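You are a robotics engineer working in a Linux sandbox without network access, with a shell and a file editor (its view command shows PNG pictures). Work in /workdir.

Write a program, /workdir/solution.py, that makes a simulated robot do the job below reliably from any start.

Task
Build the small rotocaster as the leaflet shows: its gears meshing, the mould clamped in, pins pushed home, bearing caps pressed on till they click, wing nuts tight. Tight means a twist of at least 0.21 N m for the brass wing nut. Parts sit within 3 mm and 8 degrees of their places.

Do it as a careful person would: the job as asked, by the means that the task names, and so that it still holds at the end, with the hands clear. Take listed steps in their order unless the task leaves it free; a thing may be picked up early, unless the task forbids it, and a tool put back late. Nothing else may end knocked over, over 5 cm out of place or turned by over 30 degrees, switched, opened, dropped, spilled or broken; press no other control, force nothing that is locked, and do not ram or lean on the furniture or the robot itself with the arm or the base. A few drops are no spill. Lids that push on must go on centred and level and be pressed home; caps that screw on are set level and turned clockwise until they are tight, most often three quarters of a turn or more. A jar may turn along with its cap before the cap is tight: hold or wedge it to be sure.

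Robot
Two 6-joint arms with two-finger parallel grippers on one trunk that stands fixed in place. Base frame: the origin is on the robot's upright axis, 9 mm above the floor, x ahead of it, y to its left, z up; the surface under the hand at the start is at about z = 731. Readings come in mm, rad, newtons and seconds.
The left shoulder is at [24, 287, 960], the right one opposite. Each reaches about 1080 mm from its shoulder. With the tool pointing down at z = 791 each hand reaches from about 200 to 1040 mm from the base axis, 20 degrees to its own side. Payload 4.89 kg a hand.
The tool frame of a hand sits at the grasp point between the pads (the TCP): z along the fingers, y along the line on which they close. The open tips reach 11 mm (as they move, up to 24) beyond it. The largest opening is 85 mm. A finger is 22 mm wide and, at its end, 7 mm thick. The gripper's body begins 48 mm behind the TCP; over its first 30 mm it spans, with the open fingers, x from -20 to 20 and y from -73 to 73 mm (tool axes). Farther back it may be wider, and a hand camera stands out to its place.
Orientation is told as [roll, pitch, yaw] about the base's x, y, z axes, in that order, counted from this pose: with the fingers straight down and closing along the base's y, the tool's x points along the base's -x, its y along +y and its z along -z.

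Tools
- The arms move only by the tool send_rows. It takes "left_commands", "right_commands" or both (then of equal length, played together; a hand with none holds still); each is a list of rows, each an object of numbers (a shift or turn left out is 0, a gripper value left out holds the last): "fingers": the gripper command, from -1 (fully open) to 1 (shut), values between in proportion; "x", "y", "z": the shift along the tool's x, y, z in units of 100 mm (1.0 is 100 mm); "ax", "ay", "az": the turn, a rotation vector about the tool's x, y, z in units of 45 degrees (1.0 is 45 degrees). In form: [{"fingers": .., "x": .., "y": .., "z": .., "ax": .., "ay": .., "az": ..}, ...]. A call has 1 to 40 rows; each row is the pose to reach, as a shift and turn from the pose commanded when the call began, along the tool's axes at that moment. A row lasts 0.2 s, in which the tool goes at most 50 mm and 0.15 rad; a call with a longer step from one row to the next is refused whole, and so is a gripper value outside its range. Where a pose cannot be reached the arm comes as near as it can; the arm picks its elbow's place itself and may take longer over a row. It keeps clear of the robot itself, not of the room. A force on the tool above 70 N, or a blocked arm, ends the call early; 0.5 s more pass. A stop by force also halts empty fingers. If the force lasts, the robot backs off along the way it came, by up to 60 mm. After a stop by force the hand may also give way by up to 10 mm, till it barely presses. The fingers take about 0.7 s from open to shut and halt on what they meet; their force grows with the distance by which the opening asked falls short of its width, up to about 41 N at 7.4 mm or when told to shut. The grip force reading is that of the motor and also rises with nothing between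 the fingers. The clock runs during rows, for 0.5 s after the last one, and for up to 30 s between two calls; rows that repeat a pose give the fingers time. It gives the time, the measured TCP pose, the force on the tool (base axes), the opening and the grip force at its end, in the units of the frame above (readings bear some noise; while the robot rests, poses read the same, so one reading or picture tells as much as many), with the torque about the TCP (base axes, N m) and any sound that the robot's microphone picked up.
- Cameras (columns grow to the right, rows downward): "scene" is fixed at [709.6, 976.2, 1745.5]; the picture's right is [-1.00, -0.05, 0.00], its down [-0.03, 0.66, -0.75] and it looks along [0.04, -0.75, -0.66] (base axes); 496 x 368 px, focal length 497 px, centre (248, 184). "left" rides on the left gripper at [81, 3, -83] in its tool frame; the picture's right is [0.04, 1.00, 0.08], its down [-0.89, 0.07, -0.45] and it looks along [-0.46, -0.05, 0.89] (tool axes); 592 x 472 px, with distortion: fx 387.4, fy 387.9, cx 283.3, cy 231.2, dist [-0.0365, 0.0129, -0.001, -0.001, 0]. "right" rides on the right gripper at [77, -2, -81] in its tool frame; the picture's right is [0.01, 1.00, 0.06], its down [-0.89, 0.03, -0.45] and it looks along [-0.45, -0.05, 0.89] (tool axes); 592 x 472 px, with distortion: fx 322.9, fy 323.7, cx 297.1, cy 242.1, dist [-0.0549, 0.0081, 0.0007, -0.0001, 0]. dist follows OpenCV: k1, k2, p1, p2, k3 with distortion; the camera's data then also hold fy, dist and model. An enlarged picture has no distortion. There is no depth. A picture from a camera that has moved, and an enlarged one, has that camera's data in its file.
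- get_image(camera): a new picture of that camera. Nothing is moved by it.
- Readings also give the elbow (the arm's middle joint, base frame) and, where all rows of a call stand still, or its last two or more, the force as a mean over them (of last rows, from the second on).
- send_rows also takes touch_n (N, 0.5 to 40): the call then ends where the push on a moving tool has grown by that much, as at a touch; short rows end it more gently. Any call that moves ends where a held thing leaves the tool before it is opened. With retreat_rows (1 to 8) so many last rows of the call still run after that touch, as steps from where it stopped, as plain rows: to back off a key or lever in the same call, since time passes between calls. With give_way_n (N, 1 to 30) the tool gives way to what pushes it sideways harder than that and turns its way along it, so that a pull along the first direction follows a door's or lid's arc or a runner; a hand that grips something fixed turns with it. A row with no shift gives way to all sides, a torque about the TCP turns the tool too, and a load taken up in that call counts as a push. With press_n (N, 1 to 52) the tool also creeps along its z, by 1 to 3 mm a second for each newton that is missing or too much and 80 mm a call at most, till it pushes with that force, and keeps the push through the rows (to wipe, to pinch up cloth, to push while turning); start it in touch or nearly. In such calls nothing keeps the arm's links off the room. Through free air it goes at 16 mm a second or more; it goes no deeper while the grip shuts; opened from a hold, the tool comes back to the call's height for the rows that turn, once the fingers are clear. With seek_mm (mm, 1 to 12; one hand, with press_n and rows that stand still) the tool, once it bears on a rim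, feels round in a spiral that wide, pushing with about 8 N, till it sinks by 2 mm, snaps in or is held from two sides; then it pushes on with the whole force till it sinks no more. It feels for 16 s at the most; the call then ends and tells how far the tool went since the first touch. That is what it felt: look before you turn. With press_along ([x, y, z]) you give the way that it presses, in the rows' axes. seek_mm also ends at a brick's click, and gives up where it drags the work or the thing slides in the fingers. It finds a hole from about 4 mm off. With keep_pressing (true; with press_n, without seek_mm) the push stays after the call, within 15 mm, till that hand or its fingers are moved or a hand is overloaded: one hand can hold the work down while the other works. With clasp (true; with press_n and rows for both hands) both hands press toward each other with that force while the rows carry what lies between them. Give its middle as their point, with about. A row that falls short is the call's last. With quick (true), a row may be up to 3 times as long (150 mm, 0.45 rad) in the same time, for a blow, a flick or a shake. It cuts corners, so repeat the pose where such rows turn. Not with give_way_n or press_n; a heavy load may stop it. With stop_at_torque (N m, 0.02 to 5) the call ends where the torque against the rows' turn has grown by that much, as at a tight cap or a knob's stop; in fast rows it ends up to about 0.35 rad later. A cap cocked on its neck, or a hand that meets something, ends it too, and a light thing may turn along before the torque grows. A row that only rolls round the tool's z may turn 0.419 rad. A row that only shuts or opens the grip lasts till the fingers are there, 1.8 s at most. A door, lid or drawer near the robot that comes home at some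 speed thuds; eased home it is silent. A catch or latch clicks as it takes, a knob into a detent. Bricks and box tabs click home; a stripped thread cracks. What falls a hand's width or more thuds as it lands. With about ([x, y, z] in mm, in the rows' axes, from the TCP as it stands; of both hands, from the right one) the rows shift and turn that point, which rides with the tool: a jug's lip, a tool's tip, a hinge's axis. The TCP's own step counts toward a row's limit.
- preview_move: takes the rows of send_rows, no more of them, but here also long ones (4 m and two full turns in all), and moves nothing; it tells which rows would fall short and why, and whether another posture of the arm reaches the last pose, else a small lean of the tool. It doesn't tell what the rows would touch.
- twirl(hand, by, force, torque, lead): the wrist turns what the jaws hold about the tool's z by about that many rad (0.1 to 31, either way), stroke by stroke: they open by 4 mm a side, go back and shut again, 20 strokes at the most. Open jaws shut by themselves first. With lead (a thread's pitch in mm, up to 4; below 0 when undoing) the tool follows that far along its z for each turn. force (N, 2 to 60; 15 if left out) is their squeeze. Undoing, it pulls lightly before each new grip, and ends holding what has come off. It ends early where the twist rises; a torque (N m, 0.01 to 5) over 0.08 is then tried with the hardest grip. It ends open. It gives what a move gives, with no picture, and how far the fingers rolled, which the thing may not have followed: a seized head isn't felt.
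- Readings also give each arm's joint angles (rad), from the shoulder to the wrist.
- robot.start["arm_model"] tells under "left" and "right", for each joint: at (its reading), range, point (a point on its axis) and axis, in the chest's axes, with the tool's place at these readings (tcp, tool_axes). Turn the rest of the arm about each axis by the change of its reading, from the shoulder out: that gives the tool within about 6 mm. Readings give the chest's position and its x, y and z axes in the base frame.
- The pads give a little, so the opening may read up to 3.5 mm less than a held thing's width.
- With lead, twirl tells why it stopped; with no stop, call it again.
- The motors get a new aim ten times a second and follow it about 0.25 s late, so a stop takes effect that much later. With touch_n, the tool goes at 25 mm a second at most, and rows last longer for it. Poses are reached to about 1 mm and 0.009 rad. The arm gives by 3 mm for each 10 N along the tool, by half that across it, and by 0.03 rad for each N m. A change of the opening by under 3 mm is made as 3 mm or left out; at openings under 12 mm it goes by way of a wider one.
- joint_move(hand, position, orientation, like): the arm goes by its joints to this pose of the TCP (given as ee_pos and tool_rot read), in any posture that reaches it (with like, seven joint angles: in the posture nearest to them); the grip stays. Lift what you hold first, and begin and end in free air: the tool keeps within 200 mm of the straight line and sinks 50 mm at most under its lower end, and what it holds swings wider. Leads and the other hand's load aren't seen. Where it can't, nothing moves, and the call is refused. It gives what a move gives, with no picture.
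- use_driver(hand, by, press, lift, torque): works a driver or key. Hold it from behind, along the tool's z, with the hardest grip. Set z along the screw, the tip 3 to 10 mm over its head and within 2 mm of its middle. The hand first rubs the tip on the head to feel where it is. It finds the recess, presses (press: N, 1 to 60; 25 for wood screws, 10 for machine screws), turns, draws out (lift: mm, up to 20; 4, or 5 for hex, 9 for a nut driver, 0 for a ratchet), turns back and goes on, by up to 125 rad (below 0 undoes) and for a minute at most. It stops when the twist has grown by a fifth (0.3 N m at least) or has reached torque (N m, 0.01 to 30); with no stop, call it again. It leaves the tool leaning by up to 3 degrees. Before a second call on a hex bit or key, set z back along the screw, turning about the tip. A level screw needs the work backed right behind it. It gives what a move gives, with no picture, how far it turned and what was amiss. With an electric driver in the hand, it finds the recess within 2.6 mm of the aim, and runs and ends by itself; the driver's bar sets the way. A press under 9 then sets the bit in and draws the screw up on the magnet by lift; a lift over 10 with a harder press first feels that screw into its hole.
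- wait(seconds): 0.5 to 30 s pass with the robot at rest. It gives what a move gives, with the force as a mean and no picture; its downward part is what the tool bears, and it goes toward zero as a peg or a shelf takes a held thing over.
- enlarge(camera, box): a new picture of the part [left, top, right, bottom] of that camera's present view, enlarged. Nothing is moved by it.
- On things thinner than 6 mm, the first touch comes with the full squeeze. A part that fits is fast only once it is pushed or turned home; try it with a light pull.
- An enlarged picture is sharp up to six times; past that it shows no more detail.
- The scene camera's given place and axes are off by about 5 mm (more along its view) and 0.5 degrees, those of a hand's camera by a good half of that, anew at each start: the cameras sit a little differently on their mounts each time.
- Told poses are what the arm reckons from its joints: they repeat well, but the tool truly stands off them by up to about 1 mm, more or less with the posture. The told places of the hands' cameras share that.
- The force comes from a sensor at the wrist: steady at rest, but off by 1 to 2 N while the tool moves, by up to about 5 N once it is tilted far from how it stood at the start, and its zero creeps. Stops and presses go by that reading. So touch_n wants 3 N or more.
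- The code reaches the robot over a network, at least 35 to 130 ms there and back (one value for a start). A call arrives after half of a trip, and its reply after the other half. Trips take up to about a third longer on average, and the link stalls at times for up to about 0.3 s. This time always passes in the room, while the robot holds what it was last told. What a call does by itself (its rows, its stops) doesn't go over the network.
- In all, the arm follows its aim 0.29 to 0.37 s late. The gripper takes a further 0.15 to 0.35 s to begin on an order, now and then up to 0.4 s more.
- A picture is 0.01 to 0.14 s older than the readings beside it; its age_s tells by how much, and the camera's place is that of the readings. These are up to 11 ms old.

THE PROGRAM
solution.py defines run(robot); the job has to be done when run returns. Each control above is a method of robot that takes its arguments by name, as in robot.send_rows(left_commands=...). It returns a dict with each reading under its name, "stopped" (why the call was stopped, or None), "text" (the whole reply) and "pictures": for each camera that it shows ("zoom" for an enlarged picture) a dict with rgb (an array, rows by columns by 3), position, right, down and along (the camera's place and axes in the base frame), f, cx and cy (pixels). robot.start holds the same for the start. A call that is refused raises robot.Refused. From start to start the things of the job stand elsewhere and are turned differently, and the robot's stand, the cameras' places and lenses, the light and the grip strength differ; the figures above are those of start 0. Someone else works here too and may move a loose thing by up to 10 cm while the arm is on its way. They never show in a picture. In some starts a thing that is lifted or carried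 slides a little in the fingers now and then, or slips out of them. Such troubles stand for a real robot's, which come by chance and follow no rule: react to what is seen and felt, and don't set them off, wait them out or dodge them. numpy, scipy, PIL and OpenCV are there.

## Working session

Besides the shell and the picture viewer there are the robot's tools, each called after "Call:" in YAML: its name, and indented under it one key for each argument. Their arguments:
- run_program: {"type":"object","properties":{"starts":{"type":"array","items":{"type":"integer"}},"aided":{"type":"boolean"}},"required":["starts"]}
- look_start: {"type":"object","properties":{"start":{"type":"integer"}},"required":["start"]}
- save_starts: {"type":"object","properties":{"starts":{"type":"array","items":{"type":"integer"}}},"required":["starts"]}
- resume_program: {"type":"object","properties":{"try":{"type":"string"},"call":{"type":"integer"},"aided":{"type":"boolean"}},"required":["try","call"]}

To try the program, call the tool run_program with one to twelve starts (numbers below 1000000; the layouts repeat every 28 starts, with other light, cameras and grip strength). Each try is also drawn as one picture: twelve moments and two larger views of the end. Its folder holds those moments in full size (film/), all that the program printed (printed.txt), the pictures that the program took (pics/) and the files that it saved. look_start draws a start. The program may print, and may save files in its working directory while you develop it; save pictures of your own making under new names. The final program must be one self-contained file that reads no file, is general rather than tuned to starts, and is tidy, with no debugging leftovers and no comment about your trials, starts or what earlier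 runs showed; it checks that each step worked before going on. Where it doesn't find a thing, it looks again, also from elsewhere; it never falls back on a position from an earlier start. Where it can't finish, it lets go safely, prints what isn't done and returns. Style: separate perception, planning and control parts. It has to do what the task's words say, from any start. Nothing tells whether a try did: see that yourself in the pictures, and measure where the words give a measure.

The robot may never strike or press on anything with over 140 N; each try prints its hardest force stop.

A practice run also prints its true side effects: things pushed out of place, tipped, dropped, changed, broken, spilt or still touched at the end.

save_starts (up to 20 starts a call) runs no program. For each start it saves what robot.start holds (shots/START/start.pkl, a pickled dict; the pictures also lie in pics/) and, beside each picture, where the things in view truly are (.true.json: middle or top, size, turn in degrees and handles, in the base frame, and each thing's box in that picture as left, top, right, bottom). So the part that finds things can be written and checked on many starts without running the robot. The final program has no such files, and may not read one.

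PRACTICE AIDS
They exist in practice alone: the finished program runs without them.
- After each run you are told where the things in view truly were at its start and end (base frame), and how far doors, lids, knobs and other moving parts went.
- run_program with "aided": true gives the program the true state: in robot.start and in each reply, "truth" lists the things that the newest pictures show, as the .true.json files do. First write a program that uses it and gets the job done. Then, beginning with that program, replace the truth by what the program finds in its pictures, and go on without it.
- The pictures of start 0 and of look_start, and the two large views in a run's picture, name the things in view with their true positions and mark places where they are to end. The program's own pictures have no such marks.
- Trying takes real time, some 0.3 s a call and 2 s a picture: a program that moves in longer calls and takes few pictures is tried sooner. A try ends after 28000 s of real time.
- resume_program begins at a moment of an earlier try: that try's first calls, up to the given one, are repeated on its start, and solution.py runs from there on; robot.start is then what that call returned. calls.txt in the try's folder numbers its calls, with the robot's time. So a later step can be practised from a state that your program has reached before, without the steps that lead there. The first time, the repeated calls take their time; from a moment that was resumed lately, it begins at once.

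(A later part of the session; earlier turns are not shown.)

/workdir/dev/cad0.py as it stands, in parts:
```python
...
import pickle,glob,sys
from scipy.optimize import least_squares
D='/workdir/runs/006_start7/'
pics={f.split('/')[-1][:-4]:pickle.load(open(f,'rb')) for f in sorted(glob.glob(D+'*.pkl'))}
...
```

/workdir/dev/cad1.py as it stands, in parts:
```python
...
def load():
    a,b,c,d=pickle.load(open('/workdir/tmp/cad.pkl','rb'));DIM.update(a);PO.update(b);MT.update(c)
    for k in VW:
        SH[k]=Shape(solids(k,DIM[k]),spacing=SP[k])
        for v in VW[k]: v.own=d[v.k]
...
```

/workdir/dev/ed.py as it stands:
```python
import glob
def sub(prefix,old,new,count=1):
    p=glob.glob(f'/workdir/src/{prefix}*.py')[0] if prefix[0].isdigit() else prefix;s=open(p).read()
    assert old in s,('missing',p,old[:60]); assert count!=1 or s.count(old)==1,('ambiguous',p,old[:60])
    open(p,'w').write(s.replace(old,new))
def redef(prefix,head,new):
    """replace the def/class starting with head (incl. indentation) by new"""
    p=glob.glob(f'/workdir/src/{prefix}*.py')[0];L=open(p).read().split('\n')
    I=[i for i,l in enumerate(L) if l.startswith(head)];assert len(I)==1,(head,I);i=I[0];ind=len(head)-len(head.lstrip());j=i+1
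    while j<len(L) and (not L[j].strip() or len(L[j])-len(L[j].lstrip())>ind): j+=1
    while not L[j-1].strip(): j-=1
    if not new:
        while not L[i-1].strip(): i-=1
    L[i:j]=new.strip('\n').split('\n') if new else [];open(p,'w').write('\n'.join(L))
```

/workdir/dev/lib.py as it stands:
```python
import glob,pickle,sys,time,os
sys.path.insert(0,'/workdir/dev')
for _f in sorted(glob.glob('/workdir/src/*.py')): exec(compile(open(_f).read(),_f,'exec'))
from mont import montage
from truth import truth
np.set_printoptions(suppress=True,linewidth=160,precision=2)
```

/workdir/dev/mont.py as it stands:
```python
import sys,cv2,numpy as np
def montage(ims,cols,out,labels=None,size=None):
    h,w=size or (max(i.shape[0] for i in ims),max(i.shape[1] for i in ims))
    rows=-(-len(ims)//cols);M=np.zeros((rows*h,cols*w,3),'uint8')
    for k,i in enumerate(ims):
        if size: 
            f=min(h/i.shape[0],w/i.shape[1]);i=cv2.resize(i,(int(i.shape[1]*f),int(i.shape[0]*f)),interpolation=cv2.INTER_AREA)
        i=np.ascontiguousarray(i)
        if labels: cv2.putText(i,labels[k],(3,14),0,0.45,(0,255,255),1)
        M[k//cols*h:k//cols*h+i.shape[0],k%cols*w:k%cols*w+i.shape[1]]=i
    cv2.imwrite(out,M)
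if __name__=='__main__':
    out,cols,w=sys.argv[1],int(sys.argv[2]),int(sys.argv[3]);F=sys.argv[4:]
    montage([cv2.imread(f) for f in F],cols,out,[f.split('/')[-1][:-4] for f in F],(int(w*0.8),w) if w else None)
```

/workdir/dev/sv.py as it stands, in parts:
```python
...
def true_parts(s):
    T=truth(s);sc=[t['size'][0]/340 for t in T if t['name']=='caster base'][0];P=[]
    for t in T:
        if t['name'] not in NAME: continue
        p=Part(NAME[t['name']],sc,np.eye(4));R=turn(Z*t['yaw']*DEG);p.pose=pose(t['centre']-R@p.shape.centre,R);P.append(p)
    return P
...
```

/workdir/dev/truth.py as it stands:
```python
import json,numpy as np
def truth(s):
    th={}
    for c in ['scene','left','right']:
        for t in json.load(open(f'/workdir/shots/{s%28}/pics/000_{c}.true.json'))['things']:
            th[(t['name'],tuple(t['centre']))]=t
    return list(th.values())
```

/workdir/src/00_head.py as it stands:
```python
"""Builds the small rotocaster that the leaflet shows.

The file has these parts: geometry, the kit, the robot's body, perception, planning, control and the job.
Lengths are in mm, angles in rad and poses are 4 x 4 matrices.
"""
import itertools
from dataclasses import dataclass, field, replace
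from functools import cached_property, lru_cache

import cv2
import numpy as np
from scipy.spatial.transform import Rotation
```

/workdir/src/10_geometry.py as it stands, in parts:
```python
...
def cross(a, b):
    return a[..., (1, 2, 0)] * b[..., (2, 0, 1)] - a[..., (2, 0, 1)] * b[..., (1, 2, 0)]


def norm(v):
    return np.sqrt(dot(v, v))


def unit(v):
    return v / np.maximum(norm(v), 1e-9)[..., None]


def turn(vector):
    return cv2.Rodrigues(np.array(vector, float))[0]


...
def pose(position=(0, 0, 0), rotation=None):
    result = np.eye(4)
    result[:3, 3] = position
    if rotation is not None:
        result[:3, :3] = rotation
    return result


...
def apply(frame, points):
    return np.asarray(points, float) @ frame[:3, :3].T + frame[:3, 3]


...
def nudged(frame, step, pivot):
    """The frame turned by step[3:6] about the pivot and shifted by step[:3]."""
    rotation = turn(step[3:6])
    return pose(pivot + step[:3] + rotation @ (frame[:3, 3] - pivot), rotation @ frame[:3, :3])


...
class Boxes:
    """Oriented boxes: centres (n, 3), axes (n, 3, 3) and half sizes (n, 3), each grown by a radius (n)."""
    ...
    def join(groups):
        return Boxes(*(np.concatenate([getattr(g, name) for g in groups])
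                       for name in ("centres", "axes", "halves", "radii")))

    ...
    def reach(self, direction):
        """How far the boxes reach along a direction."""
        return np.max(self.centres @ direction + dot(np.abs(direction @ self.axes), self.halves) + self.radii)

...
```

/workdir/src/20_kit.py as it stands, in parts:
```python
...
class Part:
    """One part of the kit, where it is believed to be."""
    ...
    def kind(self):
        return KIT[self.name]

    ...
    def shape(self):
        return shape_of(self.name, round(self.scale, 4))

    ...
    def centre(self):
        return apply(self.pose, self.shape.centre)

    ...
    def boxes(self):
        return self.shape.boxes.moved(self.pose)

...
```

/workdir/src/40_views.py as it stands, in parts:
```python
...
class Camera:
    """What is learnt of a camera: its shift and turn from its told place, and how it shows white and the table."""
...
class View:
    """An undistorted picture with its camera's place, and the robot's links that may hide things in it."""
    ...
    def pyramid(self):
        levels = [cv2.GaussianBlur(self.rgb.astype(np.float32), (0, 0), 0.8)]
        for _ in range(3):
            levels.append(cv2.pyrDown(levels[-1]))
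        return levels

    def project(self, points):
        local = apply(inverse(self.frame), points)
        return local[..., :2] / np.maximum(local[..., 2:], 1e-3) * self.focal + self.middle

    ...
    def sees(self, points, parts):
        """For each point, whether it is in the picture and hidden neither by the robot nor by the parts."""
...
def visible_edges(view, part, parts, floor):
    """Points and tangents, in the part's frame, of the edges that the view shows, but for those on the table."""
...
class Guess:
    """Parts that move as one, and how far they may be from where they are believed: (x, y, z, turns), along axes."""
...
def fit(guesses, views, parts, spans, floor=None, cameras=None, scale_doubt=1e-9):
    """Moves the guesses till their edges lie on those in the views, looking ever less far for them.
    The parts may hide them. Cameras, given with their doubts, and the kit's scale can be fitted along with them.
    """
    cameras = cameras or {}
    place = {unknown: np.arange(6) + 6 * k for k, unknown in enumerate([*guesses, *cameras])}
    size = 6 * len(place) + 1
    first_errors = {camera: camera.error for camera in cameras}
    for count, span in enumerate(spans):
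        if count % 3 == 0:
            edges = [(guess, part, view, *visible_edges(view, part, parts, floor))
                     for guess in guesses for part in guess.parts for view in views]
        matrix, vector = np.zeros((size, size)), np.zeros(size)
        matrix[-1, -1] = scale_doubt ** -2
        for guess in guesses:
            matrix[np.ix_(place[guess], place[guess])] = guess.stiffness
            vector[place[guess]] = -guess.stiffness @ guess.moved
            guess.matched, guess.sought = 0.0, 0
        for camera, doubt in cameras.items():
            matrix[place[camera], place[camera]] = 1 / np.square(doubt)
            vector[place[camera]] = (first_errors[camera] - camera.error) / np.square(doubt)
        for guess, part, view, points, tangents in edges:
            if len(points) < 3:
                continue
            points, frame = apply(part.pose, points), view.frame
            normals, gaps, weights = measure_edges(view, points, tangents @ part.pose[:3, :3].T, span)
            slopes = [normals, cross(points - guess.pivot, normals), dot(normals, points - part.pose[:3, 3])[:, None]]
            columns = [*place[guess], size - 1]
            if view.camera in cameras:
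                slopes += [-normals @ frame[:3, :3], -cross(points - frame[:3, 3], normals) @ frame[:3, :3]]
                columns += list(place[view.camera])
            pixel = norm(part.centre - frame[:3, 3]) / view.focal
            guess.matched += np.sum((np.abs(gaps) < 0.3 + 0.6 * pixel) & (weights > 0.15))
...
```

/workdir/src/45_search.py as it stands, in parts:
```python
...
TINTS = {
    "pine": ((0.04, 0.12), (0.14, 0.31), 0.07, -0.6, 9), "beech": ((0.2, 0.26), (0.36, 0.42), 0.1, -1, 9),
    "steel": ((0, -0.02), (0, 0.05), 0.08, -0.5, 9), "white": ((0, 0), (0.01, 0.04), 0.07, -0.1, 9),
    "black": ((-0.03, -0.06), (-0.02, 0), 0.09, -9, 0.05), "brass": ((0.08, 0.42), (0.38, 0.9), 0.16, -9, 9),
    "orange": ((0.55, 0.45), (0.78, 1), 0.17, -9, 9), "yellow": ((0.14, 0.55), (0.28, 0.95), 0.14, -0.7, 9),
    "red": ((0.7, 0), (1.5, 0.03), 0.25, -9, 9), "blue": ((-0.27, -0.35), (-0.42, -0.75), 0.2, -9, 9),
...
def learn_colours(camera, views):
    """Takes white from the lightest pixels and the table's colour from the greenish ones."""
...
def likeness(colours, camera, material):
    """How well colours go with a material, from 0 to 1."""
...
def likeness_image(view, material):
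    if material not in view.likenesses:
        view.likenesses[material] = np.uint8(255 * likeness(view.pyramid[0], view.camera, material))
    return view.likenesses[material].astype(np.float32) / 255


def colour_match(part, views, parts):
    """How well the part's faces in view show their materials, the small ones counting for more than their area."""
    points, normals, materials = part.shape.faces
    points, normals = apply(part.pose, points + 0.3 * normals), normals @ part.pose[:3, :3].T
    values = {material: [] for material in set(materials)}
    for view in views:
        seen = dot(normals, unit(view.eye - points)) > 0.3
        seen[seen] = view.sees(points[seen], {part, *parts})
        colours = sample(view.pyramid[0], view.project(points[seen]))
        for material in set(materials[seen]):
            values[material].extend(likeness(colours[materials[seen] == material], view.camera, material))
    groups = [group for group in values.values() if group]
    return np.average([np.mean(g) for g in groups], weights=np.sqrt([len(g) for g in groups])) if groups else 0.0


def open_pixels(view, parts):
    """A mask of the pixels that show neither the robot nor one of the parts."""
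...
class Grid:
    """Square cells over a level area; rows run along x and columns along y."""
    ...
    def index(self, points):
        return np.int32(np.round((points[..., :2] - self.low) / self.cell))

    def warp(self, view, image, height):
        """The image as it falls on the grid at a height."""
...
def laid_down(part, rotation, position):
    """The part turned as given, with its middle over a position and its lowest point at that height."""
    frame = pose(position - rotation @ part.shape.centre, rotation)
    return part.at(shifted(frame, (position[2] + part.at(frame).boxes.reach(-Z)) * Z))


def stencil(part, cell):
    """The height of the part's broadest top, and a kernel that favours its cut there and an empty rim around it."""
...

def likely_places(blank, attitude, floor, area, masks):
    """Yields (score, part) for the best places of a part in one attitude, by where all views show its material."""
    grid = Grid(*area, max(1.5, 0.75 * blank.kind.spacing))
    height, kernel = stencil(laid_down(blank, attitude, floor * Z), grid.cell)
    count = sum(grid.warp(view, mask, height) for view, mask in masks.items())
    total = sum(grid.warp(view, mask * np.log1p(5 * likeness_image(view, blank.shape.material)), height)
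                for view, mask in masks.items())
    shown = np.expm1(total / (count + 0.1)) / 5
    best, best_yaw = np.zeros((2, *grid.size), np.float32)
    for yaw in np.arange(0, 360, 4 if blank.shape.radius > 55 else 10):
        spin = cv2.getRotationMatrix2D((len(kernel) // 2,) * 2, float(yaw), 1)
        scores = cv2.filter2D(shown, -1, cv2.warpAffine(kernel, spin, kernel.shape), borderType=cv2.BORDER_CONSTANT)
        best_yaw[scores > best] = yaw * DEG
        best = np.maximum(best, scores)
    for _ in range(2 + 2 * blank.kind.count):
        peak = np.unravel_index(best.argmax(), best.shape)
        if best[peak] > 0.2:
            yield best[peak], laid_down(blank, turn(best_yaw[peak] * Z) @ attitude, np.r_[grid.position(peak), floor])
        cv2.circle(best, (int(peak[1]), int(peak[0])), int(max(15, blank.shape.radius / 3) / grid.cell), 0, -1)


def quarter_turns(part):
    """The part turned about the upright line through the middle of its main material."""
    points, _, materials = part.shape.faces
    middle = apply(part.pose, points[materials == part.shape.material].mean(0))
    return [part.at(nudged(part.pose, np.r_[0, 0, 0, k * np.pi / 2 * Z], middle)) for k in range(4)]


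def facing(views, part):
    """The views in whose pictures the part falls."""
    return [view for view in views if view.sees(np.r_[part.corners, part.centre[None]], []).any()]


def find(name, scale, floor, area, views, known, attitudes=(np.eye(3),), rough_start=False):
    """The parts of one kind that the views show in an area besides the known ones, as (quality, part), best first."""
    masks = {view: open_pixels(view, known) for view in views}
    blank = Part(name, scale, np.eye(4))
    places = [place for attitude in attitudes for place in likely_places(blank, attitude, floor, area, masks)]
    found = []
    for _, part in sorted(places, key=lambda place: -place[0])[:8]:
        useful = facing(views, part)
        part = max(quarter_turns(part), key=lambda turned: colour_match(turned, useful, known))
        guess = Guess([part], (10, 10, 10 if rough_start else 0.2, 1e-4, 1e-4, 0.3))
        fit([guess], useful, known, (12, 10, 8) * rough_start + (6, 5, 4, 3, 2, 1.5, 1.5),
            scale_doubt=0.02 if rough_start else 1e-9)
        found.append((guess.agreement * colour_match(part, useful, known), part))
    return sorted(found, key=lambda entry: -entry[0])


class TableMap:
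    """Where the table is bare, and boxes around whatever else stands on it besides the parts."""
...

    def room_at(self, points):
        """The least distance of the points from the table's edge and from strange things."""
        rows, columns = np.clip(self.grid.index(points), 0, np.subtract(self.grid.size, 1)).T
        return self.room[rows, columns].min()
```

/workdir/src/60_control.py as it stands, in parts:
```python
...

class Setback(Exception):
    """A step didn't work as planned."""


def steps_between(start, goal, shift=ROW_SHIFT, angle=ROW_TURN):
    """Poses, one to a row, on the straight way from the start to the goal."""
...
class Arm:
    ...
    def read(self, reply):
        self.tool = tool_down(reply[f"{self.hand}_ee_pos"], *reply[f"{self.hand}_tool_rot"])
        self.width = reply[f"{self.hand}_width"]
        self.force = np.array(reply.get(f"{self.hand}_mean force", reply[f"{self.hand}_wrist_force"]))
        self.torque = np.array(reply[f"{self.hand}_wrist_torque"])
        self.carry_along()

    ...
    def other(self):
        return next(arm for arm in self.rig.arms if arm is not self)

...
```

```bash
cd /workdir/dev && cat >> ../src/40_views.py <<'EOF'


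def matched_rays(views):
    """Specks that two views share: the views' numbers (n, 2), the rays in the cameras' axes (n, 2, 3) and colours."""
    finder = cv2.SIFT_create(nfeatures=900, contrastThreshold=0.012)
    specks = [finder.detectAndCompute(cv2.cvtColor(view.rgb, cv2.COLOR_RGB2GRAY), None) for view in views]
    pixels = [np.array([speck.pt for speck in found]) - 0.25 for found, _ in specks]
    pairs, rays, colours = [], [], []
    for a, b in itertools.combinations([k for k in range(len(views)) if len(pixels[k]) > 5], 2):
        for best, second in cv2.BFMatcher().knnMatch(specks[a][1], specks[b][1], k=2):
            if best.distance < 0.7 * second.distance:
                ends = ((views[a], pixels[a][best.queryIdx]), (views[b], pixels[b][best.trainIdx]))
                pairs.append((a, b))
                rays.append([np.r_[(pixel - view.middle) / view.focal, 1] for view, pixel in ends])
                colours.append(views[a].pyramid[1][int(ends[0][1][1] / 2), int(ends[0][1][0] / 2)])
    return np.array(pairs), unit(np.array(rays)), np.array(colours)


def calibrate(camera, views):
    """Sets the camera's error so that the rays to shared specks meet, and gives the specks' places and colours."""
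    views = [view for view in views if view.camera is camera]
    pairs, rays, colours = matched_rays(views)
    told = np.array([view.told for view in views])

    def lines(error):
        frames = (told @ pose(error[:3], turn(error[3:])))[pairs]
        return frames[..., :3, 3], np.einsum("nkij,nkj->nki", frames[..., :3, :3], rays)

    def misses(error):
        eyes, ways = lines(error)
        across = unit(eyes[:, 0] - eyes[:, 1])
        planes = cross(across[:, None], ways)
        return 400 * dot(planes[:, 0], ways[:, 1]) / norm(planes).mean(1)

    near = np.abs(misses(camera.error)) < 20
    for noise in (6, 2, 0.7, 0.3):
        camera.error = least_squares(lambda error: misses(error)[near], camera.error, loss="cauchy", f_scale=noise,
                                     x_scale=(1, 1, 1, 0.005, 0.005, 0.005)).x
    eyes, ways = lines(camera.error)
    normal = cross(ways[:, 0], ways[:, 1])
    depth = dot(cross(eyes[:, 1] - eyes[:, 0], ways[:, 1]), normal) / dot(normal, normal)
    good = (np.abs(misses(camera.error)) < 1) & (norm(normal) > 0.15)
    return (eyes[:, 0] + depth[:, None] * ways[:, 0])[good], colours[good]
EOF
python - <<'EOF'
from ed import *
sub('00','from scipy.spatial','from scipy.optimize import least_squares\nfrom scipy.spatial')
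EOF
cat >> sv.py <<'EOF'
STARTS=[0,2,3,6,11,12,14,16,20,22,25,27]
def survey(s):
    S=pickle.load(open(sorted(glob.glob(f'/workdir/runs/*_start{s}/views.pkl'))[-1],'rb'));M={h:Camera() for h in HANDS};V=[]
    for d in S:
        v=View.__new__(View);v.__dict__.update(d);v.camera=M[v.hand];v.screens=Boxes(**v.screens);V.append(v)
    return V,M
EOF
cat > cal1.py <<'EOF'
from sv import *
for s in STARTS:
    t0=time.time();V,M=survey(s);T=true_parts(s);txt=f'{s} true {np.mean([-p.boxes.reach(-Z) for p in T]):.1f}'
    for h,c in M.items():
        learn_colours(c,V);P,C=calibrate(c,V);z=P[likeness(C,c,'table')>.5,2]
        txt+=f' | {c.error/[1,1,1,DEG,DEG,DEG]} {len(P)} {len(z)} {np.percentile(z,[25,50,75]).round(1)}'
    print(txt,round(time.time()-t0))
    if s in (0,11):
        P=[p for p in T if p.name not in('pin','crank')];G=[Guess([p],[3,3,3,1e-4,1e-4,.1]) for p in P]
        fit(G,V,P,[3,2,2,1.5,1.5,1,1,1],cameras={m:[3,3,4,.006,.006,.006] for m in M.values()},scale_doubt=.01)
        print('  edges',[m.error/[1,1,1,DEG,DEG,DEG] for m in M.values()],P[0].scale,np.array([g.agreement for g in G]),np.array([-p.boxes.reach(-Z) for p in P]))
montage([v.rgb[...,::-1] for v in V[10:]],4,'../tmp/a.png',size=(280,350))
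EOF
export OMP_NUM_THREADS=1 OPENBLAS_NUM_THREADS=1; python cal1.py
```

```text
0 true 731.3 | [ 0.68 -2.81 -4.02  0.1  -0.28 -0.02] 1130 91 [730.6 732.  741.4] | [-0.36 -1.88 -3.04 -0.23 -0.24  0.25] 806 21 [732.1 739.6 749.1] 2
  edges [array([ 0.43, -2.39, -3.46,  0.22, -0.25,  0.05]), array([-0.61, -1.27, -3.92, -0.18, -0.21,  0.27])] 0.9754636386431808 [0.89 0.84 0.92 0.82 0.86 0.86 0.84 0.88 0.95 0.99 0.95 0.94 0.91] [731.51 731.3  731.46 731.48 731.16 731.06 731.39 731.7  731.5  730.64 731.2  730.98 731.59]
2 true 735.4 | [-0.98  4.07 -5.03 -0.08  0.1  -0.07] 942 64 [736.8 745.7 749.4] | [ 0.82 -0.61  5.49  0.33  0.06 -0.16] 286 7 [745.9 747.8 755.4] 2
3 true 749.4 | [-0.84  3.55 -2.51  0.19  0.01  0.12] 1277 110 [749.  759.4 764.5] | [-1.5   1.9  -0.61  0.12  0.16 -0.14] 686 40 [754.7 761.3 766.4] 2
6 true 735.7 | [ 1.86 -1.76 -4.45 -0.14  0.01 -0.09] 954 113 [734.8 736.3 748.7] | [ 2.43  2.12 -1.43 -0.12  0.03  0.12] 577 60 [735.8 736.4 746.4] 2
11 true 742.5 | [-2.33 -2.21 -6.18  0.46 -0.2   0.07] 1468 276 [741.7 742.3 743.5] | [ 0.28 -2.19  7.87 -0.42  0.15  0.03] 226 13 [740.9 743.4 743.7] 2
  edges [array([-2.14, -2.17, -6.3 ,  0.48, -0.25,  0.06]), array([-0.14, -1.54,  7.16, -0.3 ,  0.22,  0.01])] 0.9691951913571228 [0.89 0.93 0.98 0.92 0.9  0.85 0.9  0.89 0.95 0.97 0.94 0.94 0.93] [741.75 741.44 741.82 741.84 741.64 742.03 742.03 741.9  741.86 741.69 741.59 741.52 741.96]
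12 true 746.4 | [ 0.27 -0.92 -5.46  0.02 -0.09  0.06] 1557 338 [746.5 747.1 748. ] | [-1.26 -1.02 -2.81 -0.19 -0.3   0.22] 532 44 [746.1 747.1 749.5] 2
14 true 736.9 | [ 1.86 -0.02 -4.43 -0.19 -0.35  0.25] 996 260 [736.7 737.8 739.2] | [-1.03  1.41  5.38  0.08 -0.18 -0.03] 588 26 [737.2 739.6 744.4] 2
16 true 747.6 | [-1.35 -3.15 -1.2  -0.25  0.29  0.04] 686 60 [746.8 755.2 761.6] | [-1.77 -0.28 -4.51  0.12 -0.26 -0.48] 484 41 [747.6 748.6 752. ] 2
20 true 737.3 | [-1.62 -0.56  1.38  0.22  0.06  0.03] 1067 79 [737.3 743.9 752.4] | [-1.52  1.53 -8.4  -0.15  0.23 -0.22] 761 25 [737.5 741.5 751.2] 2
22 true 738.2 | [-1.32 -3.36  2.68 -0.08  0.09  0.14] 932 92 [737.7 738.8 745.4] | [-0.9  -4.09  2.07  0.    0.16  0.08] 783 38 [738.  744.5 763.6] 2
25 true 731.3 | [ 1.   -1.16  4.34 -0.31  0.17  0.26] 1527 41 [731.7 741.8 744.1] | [ 0.16  1.2   4.88 -0.02  0.33  0.05] 739 74 [730.2 731.1 732. ] 1
27 true 732.1 | [ 2.55 -0.21 -0.11 -0.03 -0.33 -0.17] 1065 126 [731.7 733.6 745. ] | [-2.22 -1.31 -2.4   0.34 -0.11  0.19] 332 38 [730.3 731.8 733.4] 2
```

```bash
cd /workdir/dev && python - <<'EOF'
from ed import *
redef('45','def find(','''
def find(blank, floor, area, views, known, attitudes=(np.eye(3),), allowed=lambda part: True, scale_doubt=1e-9):
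    """What may be parts like the blank in an area, besides the known ones, as (quality, part), best first."""
    masks = {view: open_pixels(view, known) for view in views}
    places = [place for attitude in attitudes for place in likely_places(blank, attitude, floor, area, masks)]
    found = []
    for part in [part for _, part in sorted(places, key=lambda place: -place[0]) if allowed(part)][:7]:
        useful = facing(views, part)
        part = max(quarter_turns(part), key=lambda turned: colour_match(turned, useful, known))
        guess = Guess([part], (10, 10, 0.2, 1e-4, 1e-4, 0.3))
        fit([guess], useful, known, np.geomspace(np.clip(part.shape.radius / 10, 4, 14), 1.2, 9),
            scale_doubt=scale_doubt)
        found.append((guess.agreement * colour_match(part, useful, known), part))
    return sorted(found, key=lambda entry: -entry[0])
''')
sub('45','range(2 + 2 * blank.kind.count)','range(3 + 3 * blank.kind.count)')
EOF
cat > ../src/48_world.py <<'EOF'
# ======================================================================================================================
# Perception: what is known of the table and the parts on it
# ======================================================================================================================

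WORK_AREA = (np.array([430.0, -1000]), np.array([1350.0, 1000]))
LYING = (5, 5, 0.1, 1e-4, 1e-4, 0.2)
LEAST_QUALITY = 0.35


class World:
    """The table and the parts. The machine is the base and the parts that have been built onto it."""

    def __init__(self, cameras, views):
        heights = []
        for camera in cameras:
            learn_colours(camera, views)
            specks, colours = calibrate(camera, views)
            heights.extend(specks[likeness(colours, camera, "table") > 0.5, 2])
        self.floor = np.percentile(heights, 22)
        self.table = TableMap(WORK_AREA, self.floor, views, [])
        bases = [entry for scale in (0.95, 1.03) for entry in find(
            Part("base", scale, np.eye(4)), self.floor, WORK_AREA, views, [], allowed=self.is_on_table, scale_doubt=0.02)]
        if not bases:
            raise Setback("the base wasn't seen")
        self.base = max(bases, key=lambda entry: entry[0])[1]
        self.parts, self.machine = [self.base], [self.base]
        self.recognise(views)
        guesses = [Guess([part], (5, 5, 3, 1e-4, 1e-4, 0.1)) for part in self.parts]
        fit(guesses, views, self.parts, (3, 2, 2, 1.5, 1.2, 1), scale_doubt=0.01,
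            cameras={camera: (2, 2, 2, 0.004, 0.004, 0.004) for camera in cameras})
        self.floor = np.median([-part.boxes.reach(-Z) for part in self.parts])
        self.recognise(views, fallen=True)
        self.table = TableMap(WORK_AREA, self.floor, views, self.parts)

    @property
    def scale(self):
        return self.base.scale

    def named(self, name):
        return [part for part in self.parts if part.name == name]

    def loose(self, name=None):
        return [part for part in self.parts if part not in self.machine and name in (None, part.name)]

    def missing(self):
        return [name for name, kind in KIT.items() if len(self.named(name)) < kind.count]

    def is_on_table(self, part):
        return self.table.holds(part.centre)

    def recognise(self, views, area=WORK_AREA, fallen=False, level=0.0):
        """Adds those of the missing parts that the views show, lying at a level above the table."""
        for name in self.missing():
            attitudes = (np.eye(3), *KIT[name].fallen * fallen)
            blank = Part(name, self.scale, np.eye(4))
            for quality, part in find(blank, self.floor + level, area, views, self.parts, attitudes, self.is_on_table):
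                trace("found", name, round(quality, 2), part.centre)
                apart = all(part.boxes.gap(other.boxes) > -3 for other in self.parts)
                if quality > LEAST_QUALITY and apart and name in self.missing():
                    self.parts.append(part)

    def obstacles(self, without=()):
        top = box((300, 1500), 2400, (self.floor - 100, self.floor))
        return Boxes.join([Boxes.of([top, *self.table.strangers])]
                          + [part.boxes for part in self.parts if part not in without])
EOF
python - <<'EOF'
from ed import *
redef('45','    def room_at(','''
    def _cells(self, points):
        return tuple(np.moveaxis(np.clip(self.grid.index(points), 0, np.subtract(self.grid.size, 1)), -1, 0))

    def holds(self, point):
        return bool(self.top[self._cells(point)])

    def room_at(self, points):
        """The least distance of the points from the table's edge and from strange things."""
        return self.room[self._cells(points)].min(-1)
''')
sub('60','''class Setback(Exception):
    """A step didn't work as planned."""


''','')
s=open('../src/00_head.py').read()
open('../src/00_head.py','w').write(s+'''

class Setback(Exception):
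    """A step didn't work as planned."""
''')
s=open('lib.py').read()
open('lib.py','w').write(s+'''
T0=time.time()
def trace(*a): print(f'[{time.time()-T0:.0f}]',*[round(float(x),2) if isinstance(x,(float,np.floating)) else x for x in a],flush=True)
''')
EOF
cat > det1.py <<'EOF'
import lib
from sv import *
cv2.setNumThreads(1)
for s in (list(map(int,sys.argv[1:])) or STARTS):
    F={};lib.trace=lambda _,n,q,c:F.setdefault(n,[]).append((q,c))
    t0=time.time();V,M=survey(s);T=true_parts(s);w=World(list(M.values()),V)
    txt=''
    for n,L in F.items():
        A=[]
        for q,c in L:
            if all(norm(c-o)>40 for _,o in A): A.append((q,c))
        txt+=n[:5]+':'+' '.join(f'{q*100:.0f}' for q,_ in A[:KIT[n].count+1])+'|'
    e=[min([norm(p.centre-t.centre) for p in w.named(t.name)] or [999]) for t in T]
    print(s,txt,w.missing(),T[np.argmax(e)].name,round(max(e),1),round(w.scale,4),round(time.time()-t0),flush=True)
    pickle.dump((w,M),open(f'../tmp/world{s}.pkl','wb'))
EOF
export OMP_NUM_THREADS=1 OPENBLAS_NUM_THREADS=1; python det1.py 0 2 3 6 11 12 & python det1.py 14 16 20 22 25 27; wait
```

```text
0 rest:29 28 6|uprig:71 63 14|inner:64 7|outer:74 15|mould:49 15|clamp:88 27|crank:66|long :95 88|short:87 81 11|pin:79 69|wing :82 71| ['rest'] rest 999 0.9756 24
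14 rest:87 72 14|uprig:87 28 28|inner:76|outer:67 12|mould:60 19|clamp:69|crank:65|long :89 87|short:92 80|pin:73 67|wing :63 62| ['upright'] upright 241.3 1.0509 30
2 rest:86 59 8|uprig:84 27 23|inner:65|outer:76 10|mould:67|clamp:78|crank:69|long :93 89|short:86 75|pin:80 76|wing :78 77| ['upright'] upright 359.7 0.9801 29
16 rest:69 28 24|uprig:83 83 27|inner:77 3|outer:70 12|mould:58 13|clamp:94|crank:64|long :85 83|short:91 89 9|pin:59 56|wing :70 64| ['rest'] rest 79.1 0.93 27
3 rest:87 85|uprig:83 72 24|inner:80 19|outer:53|mould:85|clamp:91 40|crank:10|long :94 92|short:72 70|pin:75 72|wing :72 62| ['crank'] crank 999 0.9637 29
20 rest:77 30 17|uprig:83 76 28|inner:73 18|outer:78 6|mould:86 16|clamp:92 41|crank:73|long :95 91|short:96 86 12|pin:75 67|wing :78 75| [] long cap 2.2 1.0481 30
6 rest:92 88|uprig:36 35 21|inner:81 14|outer:56|mould:83|clamp:83 33|crank:56|long :94 87|short:88 85|pin:72 68 13|wing :74 73| [] upright 9.4 1.0368 30
22 rest:90 87 25|uprig:71 69 24|inner:77 3|outer:79 13|mould:73 21|clamp:76|crank:72|long :95 94|short:91 90|pin:73 71|wing :81 75 7| [] short cap 1.3 0.9381 30
11 rest:91 78 8|uprig:30 25 18|inner:51|outer:72 13|mould:77|clamp:53|crank:64|long :95 73|short:93 87|pin:73 65|wing :77 65| ['upright'] upright 999 0.9701 33
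25 rest:84 75|uprig:85 81 21|inner:70|outer:78 15|mould:90 16|clamp:83|crank:64|long :98 91|short:97 94 15|pin:76 38|wing :75 72 11| [] pin 2.8 0.9369 29
12 rest:78 73 23|uprig:84 39 14|inner:70|outer:77 18|mould:69 16|clamp:81 40|crank:73|long :89 83|short:85 67|pin:73 72|wing :80 76| [] upright 8.2 1.0387 28
27 rest:95 87 13|uprig:75 30 29|inner:77 9|outer:74 16|mould:71|clamp:87|crank:62|long :90 87|short:91 84|pin:75 70|wing :81 75| ['upright'] upright 100.8 0.9889 36/workdir/src/45_search.py:191: RuntimeWarning: overflow encountered in multiply
  return cv2.distanceTransform(1 - mask, cv2.DIST_L2, 3) * self.grid.cell <= margin
/workdir/src/45_search.py:191: RuntimeWarning: overflow encountered in multiply
  return cv2.distanceTransform(1 - mask, cv2.DIST_L2, 3) * self.grid.cell <= margin
```

```bash
cd /workdir/dev && python - <<'EOF'
from ed import *
redef('45','def find(','''
def fitted(part, views, known, scale_doubt=1e-9):
    """A copy of the lying part, fitted to the views, with the quality of that fit: (quality, part)."""
    part = part.at(part.pose)
    guess = Guess([part], (10, 10, 0.02, 1e-4, 1e-4, 0.3))
    fit([guess], views, known, np.geomspace(np.clip(part.shape.radius / 14, 4, 14), 1.2, 6), scale_doubt=scale_doubt)
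    return guess.agreement * colour_match(part, views, known), part


def best_fit(part, views, known, scale_doubt=1e-9):
    """Fits the part from its best quarter turn and, while that leaves doubt, from places round about."""
    views = facing(views, part)
    part = max(quarter_turns(part), key=lambda turned: colour_match(turned, views, known))
    quality, part = fitted(part, views, known, scale_doubt)
    last = 0.1
    while last + 0.05 < quality < 0.6:
        last = quality
        steps = [np.r_[side * 9 * axis, 0, 0, 0] for axis in part.pose[:3, :3].T if abs(axis[2]) < 0.5 for side in SIDES]
        steps += [np.r_[0, 0, 0, side * 0.25 * Z] for side in (-1, 0, 1)]
        quality, part = max((fitted(part.at(nudged(part.pose, step, part.centre)), views, known, scale_doubt)
                             for step in steps), key=lambda entry: entry[0])
    return quality, part


def find(blank, count, floor, area, views, known, allowed, attitudes=(np.eye(3),), scale_doubt=1e-9):
    """What may be up to so many parts like the blank besides the known ones, as (quality, part), best first."""
    masks = {view: open_pixels(view, known) for view in views}
    places = [place for attitude in attitudes for place in likely_places(blank, attitude, floor, area, masks)]
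    found = []
    for part in [part for _, part in sorted(places, key=lambda place: -place[0]) if allowed(part)][:8]:
        sure = [other for quality, other in found if quality > 0.6]
        if len(sure) < count and all(part.boxes.gap(other.boxes) > 0 for other in sure):
            found.append(best_fit(part, views, known + sure, scale_doubt))
    return sorted(found, key=lambda entry: -entry[0])
''')
redef('45','def facing(','''
def facing(views, part, most=8):
    """The nearest of the views that show the part."""
    showing = [view for view in views if view.sees(np.r_[part.corners, part.centre[None]], []).mean() > 0.3]
    return sorted(showing, key=lambda view: norm(view.eye - part.centre) / view.focal)[:most]
''')
sub('45','cv2.DIST_L2, 3) * self.grid.cell <= margin','cv2.DIST_L2, 3) <= margin / self.grid.cell')
sub('48','''Part("base", scale, np.eye(4)), self.floor, WORK_AREA, views, [], allowed=self.is_on_table, scale_doubt=0.02)''','''Part("base", scale, np.eye(4)), 1, self.floor, WORK_AREA, views, [], self.is_on_table, scale_doubt=0.02)''')
sub('48','''            blank = Part(name, self.scale, np.eye(4))
            for quality, part in find(blank, self.floor + level, area, views, self.parts, attitudes, self.is_on_table):''','''            blank, count = Part(name, self.scale, np.eye(4)), KIT[name].count - len(self.named(name))
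            for quality, part in find(blank, count, self.floor + level, area, views, self.parts, self.is_on_table,
                                      attitudes):''')
sub('48','[Guess([part], (5, 5, 3, 1e-4, 1e-4, 0.1)) for part in self.parts]','[Guess([part], (5, 5, 3, 1e-5, 1e-5, 0.1)) for part in self.parts]')
sub('45','(10, 10, 0.02, 1e-4, 1e-4, 0.3)','(10, 10, 0.02, 1e-5, 1e-5, 0.3)')
EOF
export OMP_NUM_THREADS=1 OPENBLAS_NUM_THREADS=1; python det1.py 0 2 3 6 11 12 & python det1.py 14 16 20 22 25 27; wait
python - <<'EOF'
from sv import *
V,M=survey(3);w,MM=pickle.load(open('../tmp/world3.pkl','rb'));ims=[]
for v in V: v.camera=MM[v.hand]
p=[p for p in true_parts(3) if p.name=='crank'][0]
for v in facing(V,p):
    u=tuple(v.project(p.centre[None])[0]);ims+=[cv2.getRectSubPix(v.rgb[...,::-1].copy(),(150,150),u),np.dstack([cv2.getRectSubPix(np.uint8(255*likeness_image(v,'black')),(150,150),u)]*3)]
montage(ims,8,'../tmp/a.png')
EOF
```

```text
14 rest:96 83|uprig:88 78|inner:79|outer:75|mould:69|clamp:71|crank:71|long :90 89|short:93 77|pin:74 67|wing :63 62| [] rest 1.2 1.0411 27
0 rest:73 41 10|uprig:74 62|inner:63|outer:71|mould:53 15|clamp:88|crank:64|long :93 87|short:86 78|pin:79 65|wing :79 72| [] mould 8.3 0.9757 30
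2 rest:82 73|uprig:80 76|inner:61|outer:75|mould:59|clamp:77|crank:63|long :93 82|short:86 59|pin:83 75|wing :78 78| [] pin 2.0 0.9759 26
16 rest:60 28 17|uprig:83 81|inner:77|outer:73|mould:58 12|clamp:93|crank:65|long :80 76|short:88 86|pin:58 56|wing :69 65| ['rest'] rest 79.1 0.9311 31
3 rest:89 85|uprig:81 72|inner:81|outer:51|mould:87|clamp:92|crank:10|long :95 91|short:67 67|pin:72 70|wing :73 61| ['crank'] crank 999 0.9629 28
20 rest:90 78|uprig:83 76|inner:74|outer:79|mould:84|clamp:94|crank:74|long :96 92|short:97 85|pin:75 68|wing :76 75| [] long cap 2.1 1.047 26
22 rest:91 86|uprig:69 60 28|inner:76|outer:78|mould:76|clamp:75|crank:71|long :94 93|short:91 89|pin:75 71|wing :80 73| [] short cap 1.3 0.942 24
6 rest:93 91|uprig:80 78|inner:79|outer:57|mould:80|clamp:78|crank:56|long :94 87|short:88 79|pin:70 70|wing :73 69| [] upright 0.9 1.035 35
25 rest:84 75|uprig:85 82 20|inner:69|outer:75|mould:90|clamp:83|crank:64|long :97 91|short:96 94|pin:75 37|wing :74 71| [] pin 2.9 0.9399 29
11 rest:93 84|uprig:74 31 26|inner:50|outer:75|mould:79|clamp:54|crank:65|long :95 73|short:92 84|pin:73 67|wing :77 65| ['upright'] upright 123.7 0.9697 29
27 rest:95 91|uprig:76 47 30|inner:78|outer:74|mould:72|clamp:87|crank:61|long :89 86|short:92 84|pin:76 71|wing :81 71| [] mould 7.9 0.9888 26
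12 rest:78 75|uprig:86 47 20|inner:70|outer:80|mould:71|clamp:83|crank:73|long :89 84|short:82 66|pin:75 68|wing :79 78| [] upright 5.5 1.0338 26
```

View /workdir/tmp/a.png

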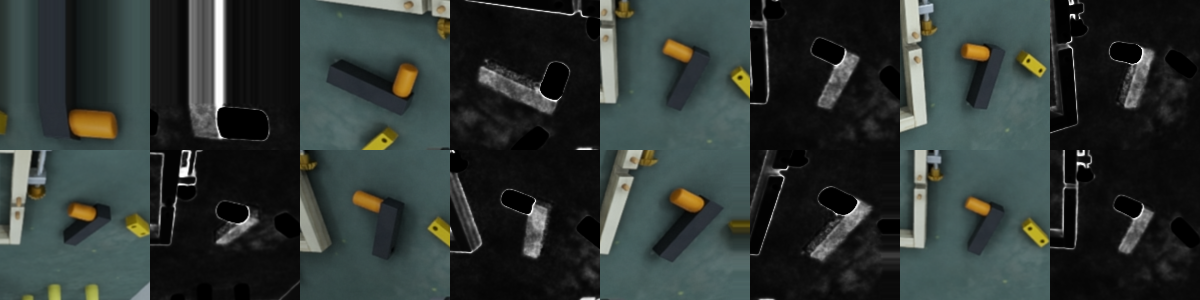

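```bash
cd /workdir/dev && python - <<'EOF'
from ed import *
sub('45','((-0.03, -0.06), (-0.02, 0), 0.09, -9, 0.05)','((-0.04, -0.17), (0, 0.02), 0.09, -9, 0.05)')
sub('45','''def colour_match(part, views, parts):
    """How well the part's faces in view show their materials, the small ones counting for more than their area."""''','''def face_likenesses(part, views, parts):
    """For each material of the part that is in view, how well its faces show it, and a weight."""''')
sub('45','''    groups = [group for group in values.values() if group]
    return np.average([np.mean(g) for g in groups], weights=np.sqrt([len(g) for g in groups])) if groups else 0.0
''','''    return np.array([(np.mean(group), np.sqrt(len(group))) for group in values.values() if group]).reshape(-1, 2).T


def colour_match(part, views, parts):
    likenesses, weights = face_likenesses(part, views, parts)
    return likenesses @ weights / (weights.sum() + 1e-9)


def colour_evidence(part, views, parts):
    likenesses, weights = face_likenesses(part, views, parts)
    return (likenesses - 0.35) @ weights
''')
sub('45','key=lambda turned: colour_match(turned','key=lambda turned: colour_evidence(turned')
EOF
cat > cal2.py <<'EOF'
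from sv import *
for s in STARTS:
    V,M=survey(s);w,MM=pickle.load(open(f'../tmp/world{s}.pkl','rb'));T=true_parts(s)
    for v in V: v.camera=MM[v.hand]
    P=[p for p in T if p.name not in('pin','crank','wing nut')];sc=[T[0].scale]
    for k in range(4):
        G=[Guess([p],[3,3,3,1e-5,1e-5,.1]) for p in P]
        fit(G,V,P,[2,1.5,1] if k<2 else [1,1,1],cameras={m:[3,3,4,.006,.006,.006] for m in MM.values()},scale_doubt=.01);sc.append(P[0].scale)
    print(s,np.round(sc,4).tolist(),' '.join(f'{p.name[:4]} {g.agreement:.2f}/{colour_match(p,facing(V,p),P):.2f}' for p,g in zip(P,G) if g.agreement*colour_match(p,facing(V,p),P)<.7))
EOF
export OMP_NUM_THREADS=1 OPENBLAS_NUM_THREADS=1; python cal2.py
```

```text
0 [0.9735, 0.976, 0.9751, 0.9757, 0.9755] base 0.89/0.67 inne 0.84/0.77 moul 0.88/0.60
2 [0.9765, 0.9781, 0.9772, 0.9777, 0.9775] inne 0.89/0.76 moul 0.94/0.74
3 [0.9618, 0.9626, 0.9625, 0.9625, 0.9625] oute 0.85/0.64 shor 0.86/0.76
6 [1.0353, 1.0353, 1.0352, 1.0353, 1.0353] oute 0.84/0.71
11 [0.9676, 0.9699, 0.9689, 0.9693, 0.9693] inne 0.90/0.56 clam 0.95/0.58
12 [1.0353, 1.0362, 1.0356, 1.0359, 1.0357] shor 0.95/0.69
14 [1.0441, 1.0455, 1.0443, 1.0453, 1.0446] moul 0.90/0.77
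16 [0.9294, 0.9303, 0.9296, 0.9299, 0.9298] moul 0.93/0.65
20 [1.0441, 1.0478, 1.0465, 1.047, 1.0469] 
22 [0.9382, 0.9412, 0.9394, 0.9406, 0.94] upri 0.86/0.80
25 [0.9382, 0.9406, 0.9386, 0.9402, 0.939] inne 0.90/0.78
27 [0.9882, 0.9888, 0.9886, 0.9886, 0.9887] 
```

```bash
cd /workdir/dev && python - <<'EOF'
from ed import *
sub('40','(guess, part, view, *visible_edges(view, part, parts, floor))','(guess, part, part.scale, view, *visible_edges(view, part, parts, floor))')
sub('40','for guess, part, view, points, tangents in edges:','for guess, part, scale, view, points, tangents in edges:')
sub('40','points, frame = apply(part.pose, points), view.frame','points, frame = apply(part.pose, points * part.scale / scale), view.frame')
sub('45','(0.14, 0.31), 0.07, -0.6, 9)','(0.14, 0.31), 0.085, -0.7, 9)')
sub('45','(0.36, 0.42), 0.1, -1, 9)','(0.36, 0.42), 0.125, -1, 9)')
sub('45','(0.01, 0.04), 0.07, -0.1, 9)','(0.02, 0.05), 0.08, -0.3, 9)')
EOF
cat > dbg.py <<'EOF'
from sv import *
ims=[]
for s,n in [(16,'rest'),(0,'rest'),(11,'upright'),(12,'upright')]:
    V,M=survey(s);w,MM=pickle.load(open(f'../tmp/world{s}.pkl','rb'));T=[t for t in true_parts(s) if t.name==n]
    for v in V: v.camera=MM[v.hand]
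    known=[p for p in w.parts if p.name!=n];c=(T[0].centre+T[1].centre)[:2]/2;area=(c-160,c+160);grid=Grid(*area,.8);masks={v:open_pixels(v,known) for v in V}
    blank=Part(n,w.scale,np.eye(4));height,_=stencil(laid_down(blank,np.eye(3),w.floor*Z),3)
    count = sum(grid.warp(view, mask, height) for view, mask in masks.items())
    total = sum(grid.warp(view, mask * np.log1p(5 * likeness_image(view, blank.shape.material)), height) for view, mask in masks.items())
    im=np.dstack([np.uint8(255*np.expm1(total / (count + 0.1)) / 5)]*3)
    for p,col in [(t,(0,255,0)) for t in T]+[(p,(0,0,255)) for _,p in list(likely_places(blank,np.eye(3),w.floor,area,masks))[:4]]:
        cv2.polylines(im,[cv2.convexHull(grid.index(p.corners)[:,::-1].copy())],True,col)
    ims.append(im)
montage(ims,4,'../tmp/a.png')
EOF
python dbg.py
```

```text
(no output)
```

View /workdir/tmp/a.png

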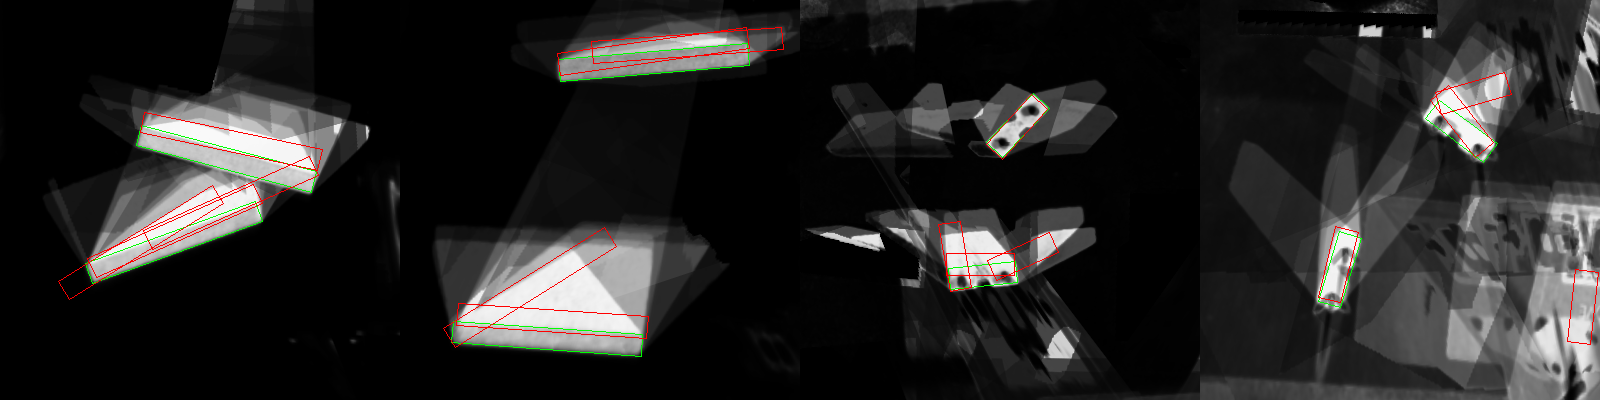

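```bash
cd /workdir/dev && python - <<'EOF'
from ed import *
sub('45','''    count = sum(grid.warp(view, mask, height) for view, mask in masks.items())
    total = sum(grid.warp(view, mask * np.log1p(5 * likeness_image(view, blank.shape.material)), height)
                for view, mask in masks.items())
    shown = np.expm1(total / (count + 0.1)) / 5
''','''    shown = np.minimum(*(shared_likeness(grid, masks, blank.shape.material, z) for z in (floor + 3, height)))
''')
sub('45','''def likely_places(''','''def shared_likeness(grid, masks, material, height):
    """For each cell at a height, how well all views that see it agree that it is of the material."""
    count = sum(grid.warp(view, mask, height) for view, mask in masks.items())
    total = sum(grid.warp(view, mask * np.log1p(np.minimum(5, 7 * likeness_image(view, material))), height)
                for view, mask in masks.items())
    return np.expm1((total + 0.12) / (count + 0.1)) / 5


def likely_places(''')
sub('45','"orange": ((0.55, 0.45), (0.78, 1), 0.17','"orange": ((0.52, 0.47), (0.76, 1), 0.18')
sub('45','by where all views show its material."""','by where its foot and top may be."""')
EOF
export OMP_NUM_THREADS=1 OPENBLAS_NUM_THREADS=1; python det1.py 0 2 3 6 11 12 & python det1.py 14 16 20 22 25 27; wait
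```

```text
14 rest:92 79|uprig:91 83|inner:80|outer:79|mould:75|clamp:83|crank:68|long :91 88|short:93 78|pin:78 70| ['wing nut'] rest 1.1 1.0449 28
0 rest:82 82|uprig:79 76|inner:67|outer:73|clamp:91|crank:66|long :93 87|short:86 78|pin:80 68|wing :80 33 9|mould:26| ['mould', 'wing nut'] mould 999 0.9756 32
2 rest:78 71|uprig:80 78|inner:64|outer:74|mould:60|clamp:81|crank:63|long :92 81|short:86 58|pin:82 76|wing :79 22| ['wing nut'] pin 2.0 0.9775 24
16 rest:88 86|uprig:84 82|inner:79|outer:73|mould:64|clamp:94|crank:66|long :81 75|short:89 87|pin:60 57|wing :48 43 7| ['wing nut'] short cap 1.5 0.93 29
3 rest:90 82|uprig:85 75|inner:81|outer:58|mould:89|clamp:93|crank:12|long :95 91|short:67 67|pin:73 70| ['crank', 'wing nut'] crank 999 0.9625 26
20 rest:90 80|uprig:83 82|inner:77|outer:81|mould:88|clamp:96|crank:76|long :96 92|short:97 85|pin:69 69|wing :77| ['wing nut'] long cap 2.1 1.0468 28
22 rest:90 82|uprig:77 73|inner:78|outer:80|mould:78|clamp:86|crank:74|long :94 93|short:91 90|pin:76 72|wing :63 30 29| ['wing nut'] short cap 1.3 0.9401 28
6 rest:94 94|uprig:84 82|inner:80|outer:61|mould:82|clamp:83|long :93 87|short:88 79|pin:72 70| ['crank', 'wing nut'] crank 999 1.0352 34
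11 rest:91 79|uprig:82 78|inner:59|outer:75|mould:81|clamp:69|crank:63|long :95 87|short:92 84|pin:75 68| ['wing nut'] upright 1.6 0.9692 23
25 rest:91 77|uprig:86 85|inner:73|outer:77|mould:91|clamp:90|crank:62|long :97 91|short:96 94|pin:77 74|wing :74 28 23| ['wing nut'] mould 1.6 0.9395 28
12 rest:77 76|uprig:91 85|inner:72|outer:82|mould:79|clamp:88|crank:76|long :88 83|short:81 66|pin:74 66|wing :82 77| [] rest 1.8 1.0357 22
27 rest:96 88|uprig:82 76|inner:80|outer:74|mould:77|clamp:90|crank:62|long :89 86|short:92 84|pin:76 72|wing :14| ['wing nut'] short cap 1.3 0.9887 23
```

```bash
cd /workdir/dev && python - <<'EOF'
from ed import *
sub('45','''    shown = np.minimum(*(shared_likeness(grid, masks, blank.shape.material, z) for z in (floor + 3, height)))
''','''    shown = agreed(grid, height, masks, lambda view: likeness_image(view, blank.shape.material))
    if height > floor + 30:
        shown = np.minimum(shown, agreed(grid, floor + 3, masks, lambda view: 1 - likeness_image(view, "table")))
''')
redef('45','def shared_likeness(','''
def agreed(grid, height, masks, image_of):
    """For each cell at a height, how well all views that see it agree on a likeness."""
    count = sum(grid.warp(view, mask, height) for view, mask in masks.items())
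    total = sum(grid.warp(view, mask * np.log1p(np.clip(8 * image_of(view) - 0.7, 0, 5)), height)
                for view, mask in masks.items())
    return np.expm1((total + 0.08) / (count + 0.1)) / 5
''')
sub('45','(1, 0, 1)' if 0 else 'last = 0.1\n','last = 0.03\n')
EOF
export OMP_NUM_THREADS=1 OPENBLAS_NUM_THREADS=1; python det1.py 0 2 3 6 11 12 & python det1.py 14 16 20 22 25 27; wait
```

```text
0 rest:84 82|uprig:79 76|inner:67|outer:73|mould:59|clamp:91|crank:66|long :93 87|short:86 78|pin:80 66|wing :79 73| [] mould 8.3 0.9756 21
14 rest:92 79|uprig:91 83|inner:80|outer:79|mould:76|clamp:83|crank:67|long :91 88|short:93 78|pin:77 70|wing :62 61| [] rest 1.0 1.0448 26
2 rest:78 72|uprig:75 67|inner:64|outer:74|mould:61|clamp:80|crank:61|long :92 80|short:86 62|pin:80 75|wing :78 78| [] pin 2.0 0.9775 22
16 rest:88 86|uprig:84 82|inner:79|outer:73|mould:66|clamp:94|crank:66|long :81 76|short:89 87|pin:60 57|wing :69 66| [] short cap 1.5 0.93 29
3 rest:90 89|uprig:84 76|inner:81|outer:58|mould:89|clamp:93|crank:54|long :95 91|short:67 67|pin:73 71|wing :73 61| [] long cap 1.3 0.9624 26
20 rest:90 77|uprig:83 82|inner:77|outer:81|mould:88|clamp:96|crank:76|long :96 92|short:97 85|pin:76 69|wing :77 75| [] long cap 2.1 1.0468 26
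6 rest:95 90|uprig:84 82|inner:80|outer:62|mould:82|clamp:82|crank:58|long :94 87|short:88 79|pin:69 60|wing :73 69| [] upright 0.9 1.0352 33
22 rest:90 82|uprig:77 73|inner:78|outer:80|mould:79|clamp:86|crank:74|long :95 93|short:91 90|pin:75 72|wing :80 73| [] short cap 1.3 0.9401 26
11 rest:92 79|uprig:82 79 18|inner:59|outer:75|mould:81|clamp:69|crank:62|long :95 87|short:92 84|pin:74 68|wing :77 65| [] upright 1.6 0.9692 22
25 rest:91 77|uprig:86 84|inner:72|outer:76|mould:91|clamp:90|crank:62|long :97 91|short:96 94|pin:77 39|wing :74 71| [] pin 2.9 0.9395 24
12 rest:78 76|uprig:91 86|inner:72|outer:82|mould:79|clamp:88|crank:77|long :88 83|short:81 66|pin:74 67|wing :79 77| [] rest 1.8 1.0357 23
27 rest:96 90|uprig:82 77|inner:80|outer:75|mould:77|clamp:90|crank:61|long :89 86|short:92 84|pin:77 72|wing :81 71| [] short cap 1.3 0.9887 22
```

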